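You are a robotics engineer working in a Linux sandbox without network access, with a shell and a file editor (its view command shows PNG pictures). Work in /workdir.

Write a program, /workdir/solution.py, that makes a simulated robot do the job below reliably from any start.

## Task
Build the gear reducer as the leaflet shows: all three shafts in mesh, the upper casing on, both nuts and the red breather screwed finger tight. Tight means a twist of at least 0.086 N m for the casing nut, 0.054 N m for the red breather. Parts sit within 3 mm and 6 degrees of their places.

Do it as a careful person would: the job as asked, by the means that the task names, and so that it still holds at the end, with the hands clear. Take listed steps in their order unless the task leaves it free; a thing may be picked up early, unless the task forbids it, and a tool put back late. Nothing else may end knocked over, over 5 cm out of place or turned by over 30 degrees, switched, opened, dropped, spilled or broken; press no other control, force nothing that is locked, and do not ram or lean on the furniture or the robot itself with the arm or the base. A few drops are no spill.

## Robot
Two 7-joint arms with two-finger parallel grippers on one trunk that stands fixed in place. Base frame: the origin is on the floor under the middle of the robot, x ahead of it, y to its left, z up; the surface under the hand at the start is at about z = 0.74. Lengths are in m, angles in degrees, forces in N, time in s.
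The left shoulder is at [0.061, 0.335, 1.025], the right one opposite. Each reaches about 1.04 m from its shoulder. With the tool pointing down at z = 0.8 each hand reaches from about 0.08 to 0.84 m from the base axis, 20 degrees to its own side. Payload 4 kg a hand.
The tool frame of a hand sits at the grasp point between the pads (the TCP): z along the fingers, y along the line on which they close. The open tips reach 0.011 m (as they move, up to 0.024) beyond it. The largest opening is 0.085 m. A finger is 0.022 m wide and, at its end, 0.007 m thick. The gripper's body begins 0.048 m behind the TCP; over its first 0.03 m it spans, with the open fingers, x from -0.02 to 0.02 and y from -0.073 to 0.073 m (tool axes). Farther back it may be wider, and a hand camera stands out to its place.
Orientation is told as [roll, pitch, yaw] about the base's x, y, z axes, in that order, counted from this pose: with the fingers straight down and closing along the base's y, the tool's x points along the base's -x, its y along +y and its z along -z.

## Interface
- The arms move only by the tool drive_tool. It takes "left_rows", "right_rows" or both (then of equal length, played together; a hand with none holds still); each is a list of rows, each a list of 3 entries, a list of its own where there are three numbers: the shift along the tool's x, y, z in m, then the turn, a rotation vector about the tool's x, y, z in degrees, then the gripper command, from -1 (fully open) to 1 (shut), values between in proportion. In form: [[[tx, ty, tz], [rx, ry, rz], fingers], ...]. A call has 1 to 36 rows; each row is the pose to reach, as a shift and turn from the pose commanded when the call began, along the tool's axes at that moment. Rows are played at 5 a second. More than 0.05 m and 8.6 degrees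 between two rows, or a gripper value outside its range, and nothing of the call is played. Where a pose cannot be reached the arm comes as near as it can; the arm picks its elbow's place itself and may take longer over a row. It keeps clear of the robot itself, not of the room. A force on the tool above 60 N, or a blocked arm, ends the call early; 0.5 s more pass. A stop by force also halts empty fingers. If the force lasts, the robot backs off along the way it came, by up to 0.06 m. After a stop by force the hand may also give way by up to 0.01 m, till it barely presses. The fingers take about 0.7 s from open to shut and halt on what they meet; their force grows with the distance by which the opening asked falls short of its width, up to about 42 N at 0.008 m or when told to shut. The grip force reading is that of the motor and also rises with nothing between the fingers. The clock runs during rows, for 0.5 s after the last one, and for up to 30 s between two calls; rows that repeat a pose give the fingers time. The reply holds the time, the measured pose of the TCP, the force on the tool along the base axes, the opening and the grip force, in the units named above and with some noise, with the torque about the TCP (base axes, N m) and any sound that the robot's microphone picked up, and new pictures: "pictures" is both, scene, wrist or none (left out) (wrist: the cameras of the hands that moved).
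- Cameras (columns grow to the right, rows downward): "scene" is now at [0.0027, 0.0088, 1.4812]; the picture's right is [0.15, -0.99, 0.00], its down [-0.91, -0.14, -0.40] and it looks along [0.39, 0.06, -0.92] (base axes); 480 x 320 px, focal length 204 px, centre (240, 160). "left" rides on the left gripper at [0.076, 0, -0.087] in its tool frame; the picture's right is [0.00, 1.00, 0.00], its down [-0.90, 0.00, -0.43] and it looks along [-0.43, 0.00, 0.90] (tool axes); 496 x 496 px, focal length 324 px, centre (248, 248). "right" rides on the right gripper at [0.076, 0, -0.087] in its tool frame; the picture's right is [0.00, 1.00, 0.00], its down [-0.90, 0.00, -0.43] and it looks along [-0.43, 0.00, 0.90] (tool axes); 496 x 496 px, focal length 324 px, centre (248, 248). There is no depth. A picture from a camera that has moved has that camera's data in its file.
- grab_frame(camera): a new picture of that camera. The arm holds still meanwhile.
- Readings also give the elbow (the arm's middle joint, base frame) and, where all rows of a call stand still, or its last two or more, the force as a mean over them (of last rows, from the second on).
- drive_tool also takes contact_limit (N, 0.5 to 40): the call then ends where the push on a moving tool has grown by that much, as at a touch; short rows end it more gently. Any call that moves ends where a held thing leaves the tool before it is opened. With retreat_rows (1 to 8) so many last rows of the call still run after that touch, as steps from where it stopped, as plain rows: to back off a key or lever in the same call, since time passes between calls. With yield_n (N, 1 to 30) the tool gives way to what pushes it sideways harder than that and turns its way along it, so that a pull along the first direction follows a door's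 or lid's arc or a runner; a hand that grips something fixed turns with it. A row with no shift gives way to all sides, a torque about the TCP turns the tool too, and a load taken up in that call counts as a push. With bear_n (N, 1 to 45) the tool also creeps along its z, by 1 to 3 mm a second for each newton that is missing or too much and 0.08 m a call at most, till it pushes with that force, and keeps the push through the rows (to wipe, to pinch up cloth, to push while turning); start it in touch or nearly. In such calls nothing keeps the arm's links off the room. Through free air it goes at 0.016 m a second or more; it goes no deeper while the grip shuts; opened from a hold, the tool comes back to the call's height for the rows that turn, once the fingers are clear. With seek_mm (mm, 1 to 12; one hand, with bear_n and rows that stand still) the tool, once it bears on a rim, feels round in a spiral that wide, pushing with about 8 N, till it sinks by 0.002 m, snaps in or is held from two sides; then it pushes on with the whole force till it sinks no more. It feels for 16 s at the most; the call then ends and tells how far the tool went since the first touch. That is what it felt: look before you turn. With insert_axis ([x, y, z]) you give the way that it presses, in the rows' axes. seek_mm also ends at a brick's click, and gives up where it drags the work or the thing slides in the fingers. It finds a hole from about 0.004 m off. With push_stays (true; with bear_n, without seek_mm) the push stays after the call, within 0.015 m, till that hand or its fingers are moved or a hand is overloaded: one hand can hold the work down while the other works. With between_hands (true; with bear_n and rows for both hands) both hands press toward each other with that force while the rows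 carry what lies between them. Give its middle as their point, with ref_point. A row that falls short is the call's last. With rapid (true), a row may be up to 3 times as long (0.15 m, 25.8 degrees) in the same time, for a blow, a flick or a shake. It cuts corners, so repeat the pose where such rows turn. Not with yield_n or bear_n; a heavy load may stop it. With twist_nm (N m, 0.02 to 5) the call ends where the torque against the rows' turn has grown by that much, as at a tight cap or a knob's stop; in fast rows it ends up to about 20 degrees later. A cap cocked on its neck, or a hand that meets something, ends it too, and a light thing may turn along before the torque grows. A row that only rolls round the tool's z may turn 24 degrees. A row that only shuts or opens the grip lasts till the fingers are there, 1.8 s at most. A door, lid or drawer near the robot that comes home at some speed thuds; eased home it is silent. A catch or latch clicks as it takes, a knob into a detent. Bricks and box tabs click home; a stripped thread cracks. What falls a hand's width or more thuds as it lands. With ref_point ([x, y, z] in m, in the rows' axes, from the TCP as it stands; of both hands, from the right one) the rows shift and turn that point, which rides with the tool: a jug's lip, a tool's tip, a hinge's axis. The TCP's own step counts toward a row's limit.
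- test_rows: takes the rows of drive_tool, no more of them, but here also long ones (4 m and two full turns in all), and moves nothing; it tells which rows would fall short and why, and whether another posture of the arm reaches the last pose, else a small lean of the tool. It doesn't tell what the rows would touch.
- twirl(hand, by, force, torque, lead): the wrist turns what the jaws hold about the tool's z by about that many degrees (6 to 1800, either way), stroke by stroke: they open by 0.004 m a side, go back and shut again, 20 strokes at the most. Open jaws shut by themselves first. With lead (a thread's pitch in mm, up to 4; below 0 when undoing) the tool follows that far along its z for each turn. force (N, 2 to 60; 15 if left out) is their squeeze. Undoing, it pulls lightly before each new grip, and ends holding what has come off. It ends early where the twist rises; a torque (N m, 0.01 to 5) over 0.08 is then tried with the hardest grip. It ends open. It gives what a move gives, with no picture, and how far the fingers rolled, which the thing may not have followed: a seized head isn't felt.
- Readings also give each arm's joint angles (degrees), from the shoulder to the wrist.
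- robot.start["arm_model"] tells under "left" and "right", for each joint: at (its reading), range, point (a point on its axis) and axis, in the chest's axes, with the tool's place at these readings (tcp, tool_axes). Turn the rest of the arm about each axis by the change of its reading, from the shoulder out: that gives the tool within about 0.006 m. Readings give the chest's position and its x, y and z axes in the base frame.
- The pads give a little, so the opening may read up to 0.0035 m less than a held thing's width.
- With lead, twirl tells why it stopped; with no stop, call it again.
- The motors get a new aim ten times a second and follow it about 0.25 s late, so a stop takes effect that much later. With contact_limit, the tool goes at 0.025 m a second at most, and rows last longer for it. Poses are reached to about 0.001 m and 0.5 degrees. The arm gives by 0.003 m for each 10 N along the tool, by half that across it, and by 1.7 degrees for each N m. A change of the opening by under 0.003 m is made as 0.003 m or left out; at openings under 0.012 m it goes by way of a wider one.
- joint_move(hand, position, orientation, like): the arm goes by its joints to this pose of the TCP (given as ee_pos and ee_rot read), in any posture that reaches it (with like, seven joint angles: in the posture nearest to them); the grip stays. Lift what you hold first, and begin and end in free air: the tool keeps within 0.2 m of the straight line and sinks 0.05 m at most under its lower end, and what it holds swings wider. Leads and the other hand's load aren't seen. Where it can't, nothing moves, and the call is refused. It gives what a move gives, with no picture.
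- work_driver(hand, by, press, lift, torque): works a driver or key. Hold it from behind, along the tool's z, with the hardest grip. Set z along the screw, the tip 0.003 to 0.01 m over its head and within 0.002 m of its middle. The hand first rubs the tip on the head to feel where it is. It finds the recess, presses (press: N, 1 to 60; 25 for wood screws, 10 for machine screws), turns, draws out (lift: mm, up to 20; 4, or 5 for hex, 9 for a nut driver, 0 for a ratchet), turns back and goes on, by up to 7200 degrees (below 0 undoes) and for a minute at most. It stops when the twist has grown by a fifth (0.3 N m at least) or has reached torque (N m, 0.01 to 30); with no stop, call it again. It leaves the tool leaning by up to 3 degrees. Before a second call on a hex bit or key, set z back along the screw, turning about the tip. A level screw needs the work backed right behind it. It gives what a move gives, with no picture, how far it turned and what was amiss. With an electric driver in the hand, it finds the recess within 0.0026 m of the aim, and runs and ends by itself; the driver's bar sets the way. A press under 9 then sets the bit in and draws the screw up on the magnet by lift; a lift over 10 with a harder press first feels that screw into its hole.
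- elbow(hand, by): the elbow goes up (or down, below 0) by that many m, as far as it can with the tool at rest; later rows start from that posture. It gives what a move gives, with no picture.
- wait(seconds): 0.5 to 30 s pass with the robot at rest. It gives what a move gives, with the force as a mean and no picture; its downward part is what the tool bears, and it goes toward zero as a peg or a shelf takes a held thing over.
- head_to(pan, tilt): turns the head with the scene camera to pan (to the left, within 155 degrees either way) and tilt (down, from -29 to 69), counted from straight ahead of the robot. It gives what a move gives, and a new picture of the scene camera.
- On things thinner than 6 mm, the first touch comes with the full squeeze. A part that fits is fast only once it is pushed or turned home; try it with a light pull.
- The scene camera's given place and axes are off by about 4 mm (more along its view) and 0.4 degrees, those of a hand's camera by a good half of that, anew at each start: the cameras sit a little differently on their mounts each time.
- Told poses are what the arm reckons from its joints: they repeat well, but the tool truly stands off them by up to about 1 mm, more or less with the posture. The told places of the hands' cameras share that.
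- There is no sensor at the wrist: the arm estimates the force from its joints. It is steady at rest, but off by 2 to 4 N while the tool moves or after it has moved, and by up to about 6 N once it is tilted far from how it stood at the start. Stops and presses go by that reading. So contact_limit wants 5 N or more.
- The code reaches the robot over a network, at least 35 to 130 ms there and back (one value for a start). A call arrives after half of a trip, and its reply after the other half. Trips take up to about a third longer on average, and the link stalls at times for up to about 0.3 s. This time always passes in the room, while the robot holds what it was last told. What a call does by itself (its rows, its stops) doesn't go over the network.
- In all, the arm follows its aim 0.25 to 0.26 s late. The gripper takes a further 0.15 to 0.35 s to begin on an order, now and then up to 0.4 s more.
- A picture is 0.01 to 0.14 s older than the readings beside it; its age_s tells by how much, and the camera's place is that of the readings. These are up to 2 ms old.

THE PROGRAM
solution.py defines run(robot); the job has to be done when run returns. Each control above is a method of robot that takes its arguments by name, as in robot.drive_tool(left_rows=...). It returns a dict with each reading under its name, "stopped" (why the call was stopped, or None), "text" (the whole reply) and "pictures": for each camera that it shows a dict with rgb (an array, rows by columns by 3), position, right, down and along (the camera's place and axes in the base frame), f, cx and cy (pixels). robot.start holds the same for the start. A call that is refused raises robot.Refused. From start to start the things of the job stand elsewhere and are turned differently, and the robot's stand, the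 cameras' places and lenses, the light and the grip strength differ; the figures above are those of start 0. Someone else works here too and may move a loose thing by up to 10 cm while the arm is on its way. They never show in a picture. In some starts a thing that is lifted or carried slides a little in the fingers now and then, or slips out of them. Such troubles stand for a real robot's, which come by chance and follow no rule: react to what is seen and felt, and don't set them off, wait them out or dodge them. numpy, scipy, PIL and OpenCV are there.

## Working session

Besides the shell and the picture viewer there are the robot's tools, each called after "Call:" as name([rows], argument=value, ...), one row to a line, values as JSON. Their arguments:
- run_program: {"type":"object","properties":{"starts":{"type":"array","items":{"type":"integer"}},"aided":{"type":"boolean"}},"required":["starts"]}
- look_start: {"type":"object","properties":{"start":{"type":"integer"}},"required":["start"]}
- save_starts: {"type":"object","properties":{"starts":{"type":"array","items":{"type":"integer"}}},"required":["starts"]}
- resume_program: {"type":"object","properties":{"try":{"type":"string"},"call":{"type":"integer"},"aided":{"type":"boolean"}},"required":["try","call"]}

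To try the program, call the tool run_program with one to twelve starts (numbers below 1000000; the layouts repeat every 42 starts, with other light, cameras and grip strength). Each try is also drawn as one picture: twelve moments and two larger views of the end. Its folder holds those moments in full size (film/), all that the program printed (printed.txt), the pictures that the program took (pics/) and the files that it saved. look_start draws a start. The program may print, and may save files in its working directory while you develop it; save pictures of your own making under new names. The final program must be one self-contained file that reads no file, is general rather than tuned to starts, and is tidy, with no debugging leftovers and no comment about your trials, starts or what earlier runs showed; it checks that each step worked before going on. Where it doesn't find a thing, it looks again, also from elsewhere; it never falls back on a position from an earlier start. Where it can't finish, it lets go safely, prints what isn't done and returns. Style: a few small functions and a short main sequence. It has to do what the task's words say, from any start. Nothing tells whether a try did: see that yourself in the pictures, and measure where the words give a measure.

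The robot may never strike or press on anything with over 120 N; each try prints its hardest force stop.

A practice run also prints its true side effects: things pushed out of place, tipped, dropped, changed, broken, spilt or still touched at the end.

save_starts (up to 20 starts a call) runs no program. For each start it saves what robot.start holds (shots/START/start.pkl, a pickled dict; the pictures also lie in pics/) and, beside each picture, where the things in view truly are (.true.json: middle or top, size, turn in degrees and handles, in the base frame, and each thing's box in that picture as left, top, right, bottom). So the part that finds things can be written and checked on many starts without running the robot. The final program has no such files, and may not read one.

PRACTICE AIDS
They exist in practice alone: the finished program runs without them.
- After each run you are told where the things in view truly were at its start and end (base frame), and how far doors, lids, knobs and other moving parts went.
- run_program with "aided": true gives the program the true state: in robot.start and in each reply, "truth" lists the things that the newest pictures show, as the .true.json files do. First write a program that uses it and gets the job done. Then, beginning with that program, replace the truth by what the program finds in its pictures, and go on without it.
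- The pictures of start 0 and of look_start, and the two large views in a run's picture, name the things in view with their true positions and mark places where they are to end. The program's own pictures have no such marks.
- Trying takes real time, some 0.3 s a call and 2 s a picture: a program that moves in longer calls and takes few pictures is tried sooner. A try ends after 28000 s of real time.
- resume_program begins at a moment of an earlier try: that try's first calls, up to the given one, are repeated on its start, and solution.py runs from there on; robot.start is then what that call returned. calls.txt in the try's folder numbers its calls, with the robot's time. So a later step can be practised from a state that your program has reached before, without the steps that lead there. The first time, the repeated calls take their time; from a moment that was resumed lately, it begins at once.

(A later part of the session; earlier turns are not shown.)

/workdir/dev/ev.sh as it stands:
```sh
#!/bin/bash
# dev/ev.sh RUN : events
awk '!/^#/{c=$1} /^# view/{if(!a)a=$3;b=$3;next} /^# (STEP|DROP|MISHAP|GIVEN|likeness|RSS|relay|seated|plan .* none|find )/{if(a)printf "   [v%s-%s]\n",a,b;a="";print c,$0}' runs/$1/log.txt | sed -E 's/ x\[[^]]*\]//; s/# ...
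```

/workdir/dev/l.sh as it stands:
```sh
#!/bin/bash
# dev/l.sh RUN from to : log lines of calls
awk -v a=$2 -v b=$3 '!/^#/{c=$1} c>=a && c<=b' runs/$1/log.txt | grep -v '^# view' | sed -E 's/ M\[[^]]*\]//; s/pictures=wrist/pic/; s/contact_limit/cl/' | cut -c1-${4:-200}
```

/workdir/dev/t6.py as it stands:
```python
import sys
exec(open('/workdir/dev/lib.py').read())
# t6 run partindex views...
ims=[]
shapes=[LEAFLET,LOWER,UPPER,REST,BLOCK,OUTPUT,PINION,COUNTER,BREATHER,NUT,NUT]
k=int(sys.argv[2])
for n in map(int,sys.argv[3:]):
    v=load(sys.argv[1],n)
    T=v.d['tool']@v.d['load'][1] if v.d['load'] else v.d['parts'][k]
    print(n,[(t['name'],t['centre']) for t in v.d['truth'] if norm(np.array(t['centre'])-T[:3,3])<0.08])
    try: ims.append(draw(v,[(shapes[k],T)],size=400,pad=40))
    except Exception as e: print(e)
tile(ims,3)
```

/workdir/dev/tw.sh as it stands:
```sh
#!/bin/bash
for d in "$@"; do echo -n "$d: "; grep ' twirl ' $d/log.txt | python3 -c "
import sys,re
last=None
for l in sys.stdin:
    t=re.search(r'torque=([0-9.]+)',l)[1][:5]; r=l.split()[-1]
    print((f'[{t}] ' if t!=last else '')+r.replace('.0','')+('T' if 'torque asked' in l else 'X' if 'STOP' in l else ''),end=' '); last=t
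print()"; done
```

```bash
cd /workdir; dev/ev.sh 035_start105 | sed -n '14,70p'; dev/tw.sh runs/035_start105
```

```text
   [v52-58]
214 seated [0.5, 0.9, -0.6] z[0.003, -0.01, 1.0]
214 STEP 6 casing nut
   [v59-65]
264 seated [0.8, -0.8, -0.7] z[-0.0, 0.0, 1.0]
264 STEP 7 casing nut
   [v66-72]
315 seated [1.6, 1.5, -1.7] z[-0.0, -0.0, 1.0]
315 MISHAP the casing nut is not down on its seat
315 STEP 8 casing nut
   [v73-94]
385 plan casing nut none
   [v95-95]
392 relay FAILED the fingers missed the casing nut
392 MISHAP the fingers missed the casing nut
392 STEP 9 casing nut
   [v96-117]
466 plan casing nut none
   [v118-118]
474 relay FAILED the fingers missed the casing nut
474 MISHAP the fingers missed the casing nut
474 STEP 10 casing nut
   [v119-140]
546 plan casing nut none
   [v141-141]
554 relay FAILED the right arm: stopped in row 4 (right hand): the held thing left the tool
554 MISHAP the right arm: stopped in row 4 (right hand): the held thing left the tool
554 STEP 11 casing nut
   [v142-163]
626 plan casing nut none
   [v164-164]
635 relay FAILED the right arm: stopped in row 3 (right hand): the held thing left the tool
635 MISHAP the right arm: stopped in row 3 (right hand): the held thing left the tool
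635 STEP 12 casing nut
   [v165-182]
695 likeness casing nut [0.0, 0.51]
695 find casing nut [530.3, -7.9, 820.8] z[-0.009, 0.012, 1.0] [12.1s]
   [v183-186]
707 plan casing nut none
   [v187-187]
717 relay FAILED the right arm: stopped in row 3 (right hand): the held thing left the tool
717 MISHAP the right arm: stopped in row 3 (right hand): the held thing left the tool
717 STEP 13 casing nut
   [v188-209]
791 plan casing nut none
   [v210-210]
801 relay FAILED the left arm: stopped in row 3 (left hand): the held thing left the tool
801 MISHAP the left arm: stopped in row 3 (left hand): the held thing left the tool
801 STEP 14 casing nut
   [v211-232]
873 plan casing nut none
   [v233-233]
881 relay FAILED the right arm: stopped in row 4 (right hand): the held thing left the tool
881 MISHAP the right arm: stopped in row 4 (right hand): the held thing left the tool
881 STEP 15 casing nut
   [v234-255]
953 plan casing nut none
runs/035_start105: [0.22] 540 540 540 179T 2T 540 540 540 165T 2T 
```

```bash
cd /workdir; dev/l.sh 035_start105 284 315 250 | grep -v ' D [23] '; dev/l.sh 035_start105 372 392 250 | grep -v ' D [23] '; grep -E '^# (settle casing|true_up UPPER|settle upper|fit_mounts|true_up LOWER)' runs/035_start105/log.txt | sed -E 's/ x\[[^]]*\]//' | cut -c1-200 | head -50; python3 dev/t6.py 035_start105 10 70 71 72 91 92 93
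```

```text
284 659.2 l D 1 pic p[530.7 -8.3 871.4] r[0.0 0.1 -152.4] F[2.1 -1.6 1.5] w16.9 g31.9 q[52.0 48.0 32.0 72.0 -25.0 67.0 -46.0]   
# check_load NUT v[70] [530.2, -8.3, 849.7] z[0.009, -0.002, 1.0] x[-0.536, -0.844, 0.003] moved [0.4, 0.3, 0.0] [-0.2, 0.5, -0.0] s[0.49]
# true_up UPPER v[70] [529.2, -106.3, 792.8] z[-0.0, -0.0, 1.0] x[0.005, -1.0, -0.0] moved [-1.6, 1.9, -0.8] [0.0, 0.0, 0.4] s[0.56]
285 661.0 l D 6 p[528.9 -5.8 854.7] r[0.0 0.1 -152.4] F[0.6 -1.0 1.1] w16.9 g31.7 q[52.0 48.0 31.0 74.0 -25.0 64.0 -46.0]   
286 662.5 l D 6 cl=7 p[529.2 -6.7 852.2] r[0.0 0.1 -152.4] F[2.1 -1.5 1.3] w16.9 g31.9 q[52.0 48.0 31.0 74.0 -25.0 64.0 -46.0] STOP stopped in row 4 (left hand): the force on the tool changed by as much as was asked; the commanded pose now lies on th
287 664.2 l D 4 cl=7 p[529.3 -6.9 850.4] r[0.1 0.1 -152.4] F[2.1 -1.1 2.0] w16.9 g31.7 q[51.0 49.0 31.0 74.0 -25.0 64.0 -46.0] STOP stopped in row 4 (left hand): the force on the tool changed by as much as was asked; the commanded pose now lies on th
# touch -0.18138110565590893
289 670.1 l D 16 bear_n=5 p[528.8 -7.6 849.6] r[-0.2 0.1 57.8] F[1.7 -4.5 3.8] w16.9 g31.9 q[31.0 47.0 -9.0 73.0 8.0 60.0 81.0]   
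# turned -0.8813811056558318
290 672.0 l D 7 cl=6 p[528.8 -7.6 849.6] r[-0.1 0.2 57.6] F[0.7 -3.6 1.2] w16.9 g31.2 q[31.0 47.0 -9.0 73.0 8.0 60.0 82.0] STOP stopped in row 6 (left hand): the force on the tool changed by as much as was asked; the commanded pose now lies on the ro
# pull 6.000000000000005
295 721.9 l twirl hand=left by=540 lead=1.5 torque=0.22 force=20 p[529.5 -7.5 848.5] r[-0.1 -0.7 57.7] F[1.3 -0.6 1.9] w26.3 g0.1 q[25.0 49.0 -21.0 73.0 19.0 62.0 74.0]  540.0 
298 769.1 l twirl hand=left by=540 lead=1.5 torque=0.22 force=20 p[529.6 -7.4 846.1] r[0.3 0.2 57.1] F[0.6 -1.1 1.3] w26.3 g0.0 q[23.0 50.0 -25.0 72.0 21.0 63.0 73.0]  540.0 
301 815.9 l twirl hand=left by=540 lead=1.5 torque=0.22 force=20 p[528.9 -8.0 843.5] r[-0.4 0.2 57.0] F[1.1 -0.7 1.8] w26.3 g0.0 q[23.0 50.0 -26.0 74.0 22.0 61.0 72.0]  540.0 
304 844.3 l twirl hand=left by=540 lead=1.5 torque=0.22 force=20 p[529.3 -7.7 842.1] r[-0.2 0.3 106.6] F[1.3 -0.1 0.4] w26.3 g0.1 q[29.0 48.0 -13.0 74.0 12.0 59.0 30.0] STOP the twist at the wrist rose to the torque asked for 165.0 
307 857.6 l twirl hand=left by=180 lead=1.5 torque=0.22 force=20 p[529.3 -7.0 842.2] r[0.2 0.1 103.6] F[1.6 -1.3 0.0] w26.3 g0.1 q[28.0 48.0 -14.0 73.0 12.0 60.0 33.0] STOP the twist at the wrist rose to the torque asked for 2.0 
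309 860.5 l D 4 p[529.3 -7.1 886.9] r[0.2 0.1 103.7] F[1.4 -0.6 0.2] w37.1 g0.0 q[28.0 45.0 -15.0 70.0 11.0 66.0 33.0]   
311 863.2 l D 10 p[528.8 39.3 903.8] r[0.1 34.9 89.9] F[0.3 -1.6 -0.2] w85.3 g0.1 q[-13.0 44.0 -44.0 94.0 -7.0 39.0 76.0]   
312 864.0 l D 1 pic p[528.6 39.5 903.6] r[0.1 34.9 90.0] F[0.2 -1.4 -0.4] w85.3 g0.1 q[-13.0 44.0 -44.0 94.0 -7.0 39.0 76.0]   
314 866.1 l D 7 p[528.1 -8.1 914.8] r[0.0 5.1 90.1] F[1.3 -2.4 0.8] w85.3 g0.0 q[22.0 42.0 -21.0 72.0 11.0 65.0 47.0]   
315 866.9 l D 1 pic p[528.1 -7.9 914.9] r[0.0 5.1 90.1] F[1.4 -2.4 0.7] w85.3 g0.1 q[22.0 42.0 -21.0 72.0 11.0 65.0 47.0]   
# settle casing nut v[71, 72] [529.9, -7.3, 822.6] z[-0.0, 0.0, 1.0] x[-0.661, 0.75, -0.0] moved [1.2, -1.1, 2.0] s[0.56, 0.59]
# true_up UPPER v[71, 72] [529.8, -105.7, 797.4] z[-0.0, -0.0, 1.0] x[0.014, -1.0, -0.0] moved [0.6, 0.5, 4.5] [0.0, 0.0, 0.5] s[0.37, 0.33]
# seated [1.6, 1.5, -1.7] z[-0.0, -0.0, 1.0] x[-0.759, -0.651, -0.0]
# MISHAP the casing nut is not down on its seat
# ENDED 7 call 315 cpu 3
# STEP 8 casing nut
372 942.1 r D 7 p[688.5 -470.6 928.9] r[9.1 11.3 -42.0] F[-2.0 -0.2 -0.3] w85.0 g0.0 q[-27.0 63.0 -35.0 32.0 17.0 95.0 146.0]   
373 942.8 r D 1 pic p[688.4 -470.7 929.1] r[9.1 11.3 -42.0] F[-1.9 -0.1 -0.3] w85.0 g0.1 q[-27.0 63.0 -35.0 32.0 17.0 95.0 146.0]   
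# still shaft rest 0.55
# still plug block 0.48
# still red breather 0.5
# still casing nut 0.63
375 948.2 r D 16 p[529.7 -54.0 900.3] r[-0.2 34.9 -90.1] F[-2.1 1.2 0.7] w85.0 g0.0 q[-12.0 43.0 -39.0 95.0 -12.0 39.0 82.0]   
376 948.9 r D 1 pic p[529.7 -54.2 900.1] r[-0.2 34.9 -90.1] F[-1.9 1.2 0.6] w85.0 g0.1 q[-12.0 43.0 -39.0 95.0 -12.0 39.0 83.0]   
378 951.1 r D 7 p[529.9 -7.0 912.4] r[0.1 5.1 -90.2] F[-0.3 -0.6 0.2] w85.0 g0.1 q[23.0 41.0 -17.0 74.0 8.0 63.0 51.0]   
379 951.8 r D 1 pic p[529.9 -7.1 912.3] r[0.1 5.1 -90.2] F[-0.4 -0.5 0.0] w85.0 g0.0 q[23.0 41.0 -17.0 74.0 8.0 63.0 51.0]   
# settle casing nut v[91, 92] [530.1, -8.7, 820.3] z[-0.0, 0.0, 1.0] x[-0.974, -0.228, -0.0] moved [0.4, 0.2, 2.8] s[0.65, 0.73]
381 954.0 r D 7 p[530.5 -54.3 903.8] r[-0.1 35.0 -89.9] F[-3.1 1.8 -0.3] w85.0 g0.0 q[-12.0 42.0 -39.0 95.0 -13.0 40.0 83.0]   
382 954.8 r D 1 pic p[530.5 -54.3 903.6] r[-0.2 35.0 -89.9] F[-3.1 1.7 -0.3] w85.0 g0.0 q[-12.0 42.0 -39.0 95.0 -13.0 40.0 83.0]   
384 956.9 r D 7 p[530.2 -7.1 914.6] r[0.2 4.9 -90.1] F[-0.4 -0.5 -0.3] w85.0 g0.0 q[23.0 41.0 -17.0 74.0 8.0 64.0 51.0]   
385 957.7 r D 1 pic p[530.2 -7.2 914.7] r[0.2 5.0 -90.1] F[-0.5 -0.5 -0.4] w85.0 g0.1 q[23.0 41.0 -17.0 74.0 8.0 64.0 51.0]   
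# settle casing nut v[93, 94] [530.1, -8.7, 820.8] z[-0.0, 0.0, 1.0] x[-0.281, -0.96, 0.0] moved [-0.1, 0.1, -0.0] s[0.65, 0.71]
# plan casing nut none
# plan casing nut right grip [530.1, -8.7, 846.7] z[0.0, 0.0, -1.0] x[-0.236, 0.972, 0.0] to [450.0, 80.0, 770.7] z[-0.0, -0.0, -1.0] x[-1.0, 0.0, 0.0]
387 968.6 r D 6 p[530.2 -8.5 891.7] r[-0.2 0.0 -76.3] F[-0.9 -0.7 -0.4] w85.0 g0.0 q[25.0 44.0 -18.0 72.0 13.0 66.0 60.0]   
388 969.3 r D 1 pic p[530.2 -8.5 892.0] r[-0.2 0.0 -76.3] F[-0.8 -0.7 -0.5] w85.0 g0.0 q[25.0 44.0 -18.0 72.0 13.0 66.0 60.0]   
# reach_for NUT v[95] [530.4, -8.9, 820.9] z[0.0, 0.0, 1.0] x[-0.281, -0.96, 0.0] moved [0.3, -0.2, 0.1] [0.0, 0.0, 0.0] s[0.69]
391 974.0 r D 7 cl=10 p[530.3 -9.3 846.0] r[-0.2 0.0 -76.3] F[-1.0 -0.7 -1.3] w28.4 g0.1 q[26.0 47.0 -15.0 75.0 13.0 60.0 60.0]   
# relay FAILED the fingers missed the casing nut
# MISHAP the fingers missed the casing nut
# ENDED 8 call 392 cpu 13
# STEP 9 casing nut
# fit_mounts [[-1.4, 3.05, -0.37, 0.22, 0.16, -0.03], [0.3, 2.8, -0.04, 0.57, -0.24, -0.02]] [530.1, -108.1, 794.0] z[-0.0, -0.0, 1.0] s0.55 [3.6s]
# fit_mounts [[-1.4, 3.55, -0.42, 0.31, 0.13, -0.02], [0.57, 3.03, 0.08, 0.62, -0.25, -0.02]] [530.0, -107.4, 794.0] z[-0.0, 0.0, 1.0] s0.44 [3.5s]
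# true_up LOWER v[35] [530.2, -106.6, 794.2] z[-0.0, 0.0, 1.0] moved [0.1, 1.6, 0.2] [-0.0, -0.0, 0.2] s[0.58]
# true_up LOWER v[36, 37] [529.9, -107.0, 794.0] z[-0.0, 0.0, 1.0] moved [-0.4, -0.4, -0.2] [-0.0, 0.0, -0.1] s[0.56, 0.56]
# true_up LOWER v[42] [530.2, -107.2, 794.4] z[-0.0, 0.0, 1.0] moved [0.4, -0.2, 0.4] [-0.0, -0.0, -0.0] s[0.61]
# true_up LOWER v[43, 44] [529.6, -107.2, 794.3] z[-0.0, 0.0, 1.0] moved [-0.6, 0.0, -0.1] [-0.0, -0.0, -0.1] s[0.59, 0.56]
# true_up LOWER v[49] [530.0, -107.2, 794.6] z[-0.0, 0.0, 1.0] moved [0.3, -0.1, 0.2] [-0.0, -0.0, -0.0] s[0.65]
# true_up LOWER v[50, 51] [529.8, -107.5, 795.1] z[-0.0, 0.0, 1.0] moved [-0.2, -0.3, 0.6] [-0.0, -0.0, 0.1] s[0.6, 0.59]
# settle upper casing v[52, 53] [675.6, -412.8, 739.9] z[0.002, -0.003, 1.0] moved [-0.1, -0.7, 0.0] s[0.78, 0.73]
# true_up LOWER v[56] [530.4, -108.1, 794.9] z[-0.0, 0.0, 1.0] moved [0.6, -0.6, -0.2] [-0.0, -0.0, -0.0] s[0.72]
# settle upper casing v[57, 58] [530.9, -108.5, 793.7] z[-0.011, -0.002, 1.0] moved [0.5, -0.2, -0.8] s[0.7, 0.66]
# true_up LOWER v[57, 58] [530.0, -108.0, 794.2] z[-0.0, 0.0, 1.0] moved [-0.4, 0.1, -0.7] [0.0, 0.0, -0.0] s[0.69, 0.71]
# settle casing nut v[59, 60] [701.4, -241.8, 744.8] z[0.0, -0.0, 1.0] moved [-0.3, -0.7, -0.0] s[0.59, 0.63]
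# true_up UPPER v[63] [530.5, -108.2, 794.1] z[0.0, -0.0, 1.0] moved [-0.4, 0.3, -0.2] [0.0, 0.0, 0.1] s[0.71]
# settle casing nut v[64, 65] [529.8, -208.9, 819.9] z[-0.0, 0.0, 1.0] moved [-0.7, -0.7, -1.4] s[0.68, 0.65]
# true_up UPPER v[64, 65] [530.8, -108.1, 793.6] z[-0.0, -0.0, 1.0] moved [0.3, 0.1, -0.5] [0.0, -0.0, -0.1] s[0.63, 0.65]
# settle casing nut v[66, 67] [468.5, 77.5, 744.8] z[-0.0, -0.0, 1.0] moved [-0.5, 0.5, 0.0] s[0.44, 0.5]
# true_up UPPER v[70] [529.2, -106.3, 792.8] z[-0.0, -0.0, 1.0] moved [-1.6, 1.9, -0.8] [0.0, 0.0, 0.4] s[0.56]
# settle casing nut v[71, 72] [529.9, -7.3, 822.6] z[-0.0, 0.0, 1.0] moved [1.2, -1.1, 2.0] s[0.56, 0.59]
# true_up UPPER v[71, 72] [529.8, -105.7, 797.4] z[-0.0, -0.0, 1.0] moved [0.6, 0.5, 4.5] [0.0, 0.0, 0.5] s[0.37, 0.33]
# settle casing nut v[91, 92] [530.1, -8.7, 820.3] z[-0.0, 0.0, 1.0] moved [0.4, 0.2, 2.8] s[0.65, 0.73]
# settle casing nut v[93, 94] [530.1, -8.7, 820.8] z[-0.0, 0.0, 1.0] moved [-0.1, 0.1, -0.0] s[0.65, 0.71]
# settle casing nut v[114, 115] [530.1, -8.7, 820.3] z[-0.0, 0.0, 1.0] moved [-0.1, -0.9, -0.3] s[0.67, 0.71]
# settle casing nut v[116, 117] [530.2, -8.5, 821.6] z[-0.0, 0.0, 1.0] moved [-0.1, 0.1, -0.0] s[0.64, 0.7]
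# settle casing nut v[137, 138] [529.9, -8.9, 820.6] z[-0.0, 0.0, 1.0] moved [-0.1, -0.5, 0.2] s[0.65, 0.7]
# settle casing nut v[139, 140] [530.0, -9.0, 820.1] z[-0.0, 0.0, 1.0] moved [-0.1, 0.1, -0.0] s[0.65, 0.7]
# settle casing nut v[160, 161] [530.0, -9.2, 820.1] z[-0.0, 0.0, 1.0] moved [0.1, -0.2, 3.5] s[0.65, 0.72]
# settle casing nut v[162, 163] [530.0, -9.0, 820.4] z[-0.0, 0.0, 1.0] moved [-0.0, 0.2, -0.1] s[0.64, 0.7]
# settle casing nut v[183, 184] [530.0, -8.7, 820.2] z[-0.0, 0.0, 1.0] moved [-0.2, -0.9, -0.6] s[0.67, 0.72]
# settle casing nut v[185, 186] [530.1, -8.7, 820.1] z[-0.0, 0.0, 1.0] moved [-0.2, 0.0, -0.0] s[0.62, 0.72]
# settle casing nut v[206, 207] [529.9, -9.0, 820.2] z[-0.0, 0.0, 1.0] moved [-0.1, -0.6, -7.9] s[0.68, 0.71]
# settle casing nut v[208, 209] [530.0, -8.9, 820.5] z[-0.0, 0.0, 1.0] moved [-0.0, 0.1, -0.0] s[0.67, 0.69]
# settle casing nut v[229, 230] [529.9, -9.0, 819.7] z[-0.0, 0.0, 1.0] moved [0.1, -0.1, 1.8] s[0.66, 0.72]
# settle casing nut v[231, 232] [530.1, -8.9, 820.1] z[-0.0, 0.0, 1.0] moved [0.0, 0.2, 0.0] s[0.61, 0.71]
# settle casing nut v[252, 253] [530.1, -8.7, 820.6] z[-0.0, 0.0, 1.0] moved [0.6, -0.7, -7.5] s[0.62, 0.69]
# settle casing nut v[252, 253] [530.2, -8.8, 820.6] z[-0.027, 0.021, 0.999] moved [0.7, -0.8, -7.5] s[0.61, 0.68]
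# settle casing nut v[254, 255] [530.0, -8.8, 820.2] z[-0.0, 0.0, 1.0] moved [-0.0, 0.1, -0.1] s[0.63, 0.71]
# settle casing nut v[275, 276] [530.0, -8.7, 820.5] z[-0.0, 0.0, 1.0] moved [-0.1, -0.3, -6.1] s[0.67, 0.69]
# settle casing nut v[277, 278] [530.0, -8.9, 820.5] z[-0.0, 0.0, 1.0] moved [-0.0, 0.0, -0.1] s[0.62, 0.7]
# settle casing nut v[298, 299] [529.9, -9.0, 820.5] z[-0.0, 0.0, 1.0] moved [-0.0, -0.2, 3.8] s[0.65, 0.72]
# settle casing nut v[300, 301] [529.9, -9.1, 820.5] z[-0.0, 0.0, 1.0] moved [-0.0, 0.0, -0.0] s[0.64, 0.7]
# settle casing nut v[321, 322] [529.9, -9.0, 820.5] z[-0.0, 0.0, 1.0] moved [-0.1, -0.5, -0.4] s[0.63, 0.67]
# settle casing nut v[323, 324] [529.9, -9.0, 820.4] z[-0.0, 0.0, 1.0] moved [-0.1, 0.2, 0.0] s[0.61, 0.68]
70 [('pinion shaft', [0.517, -0.055, 0.794]), ('casing nut', [0.532, -0.009, 0.85])]
71 [('pinion shaft', [0.517, -0.055, 0.794]), ('casing nut', [0.53, -0.008, 0.821])]
72 [('pinion shaft', [0.517, -0.055, 0.794]), ('casing nut', [0.53, -0.008, 0.821])]
91 [('pinion shaft', [0.517, -0.055, 0.794]), ('casing nut', [0.53, -0.008, 0.821])]
92 [('pinion shaft', [0.517, -0.055, 0.794]), ('casing nut', [0.53, -0.008, 0.821])]
93 [('pinion shaft', [0.517, -0.055, 0.794]), ('casing nut', [0.53, -0.008, 0.821])]
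```

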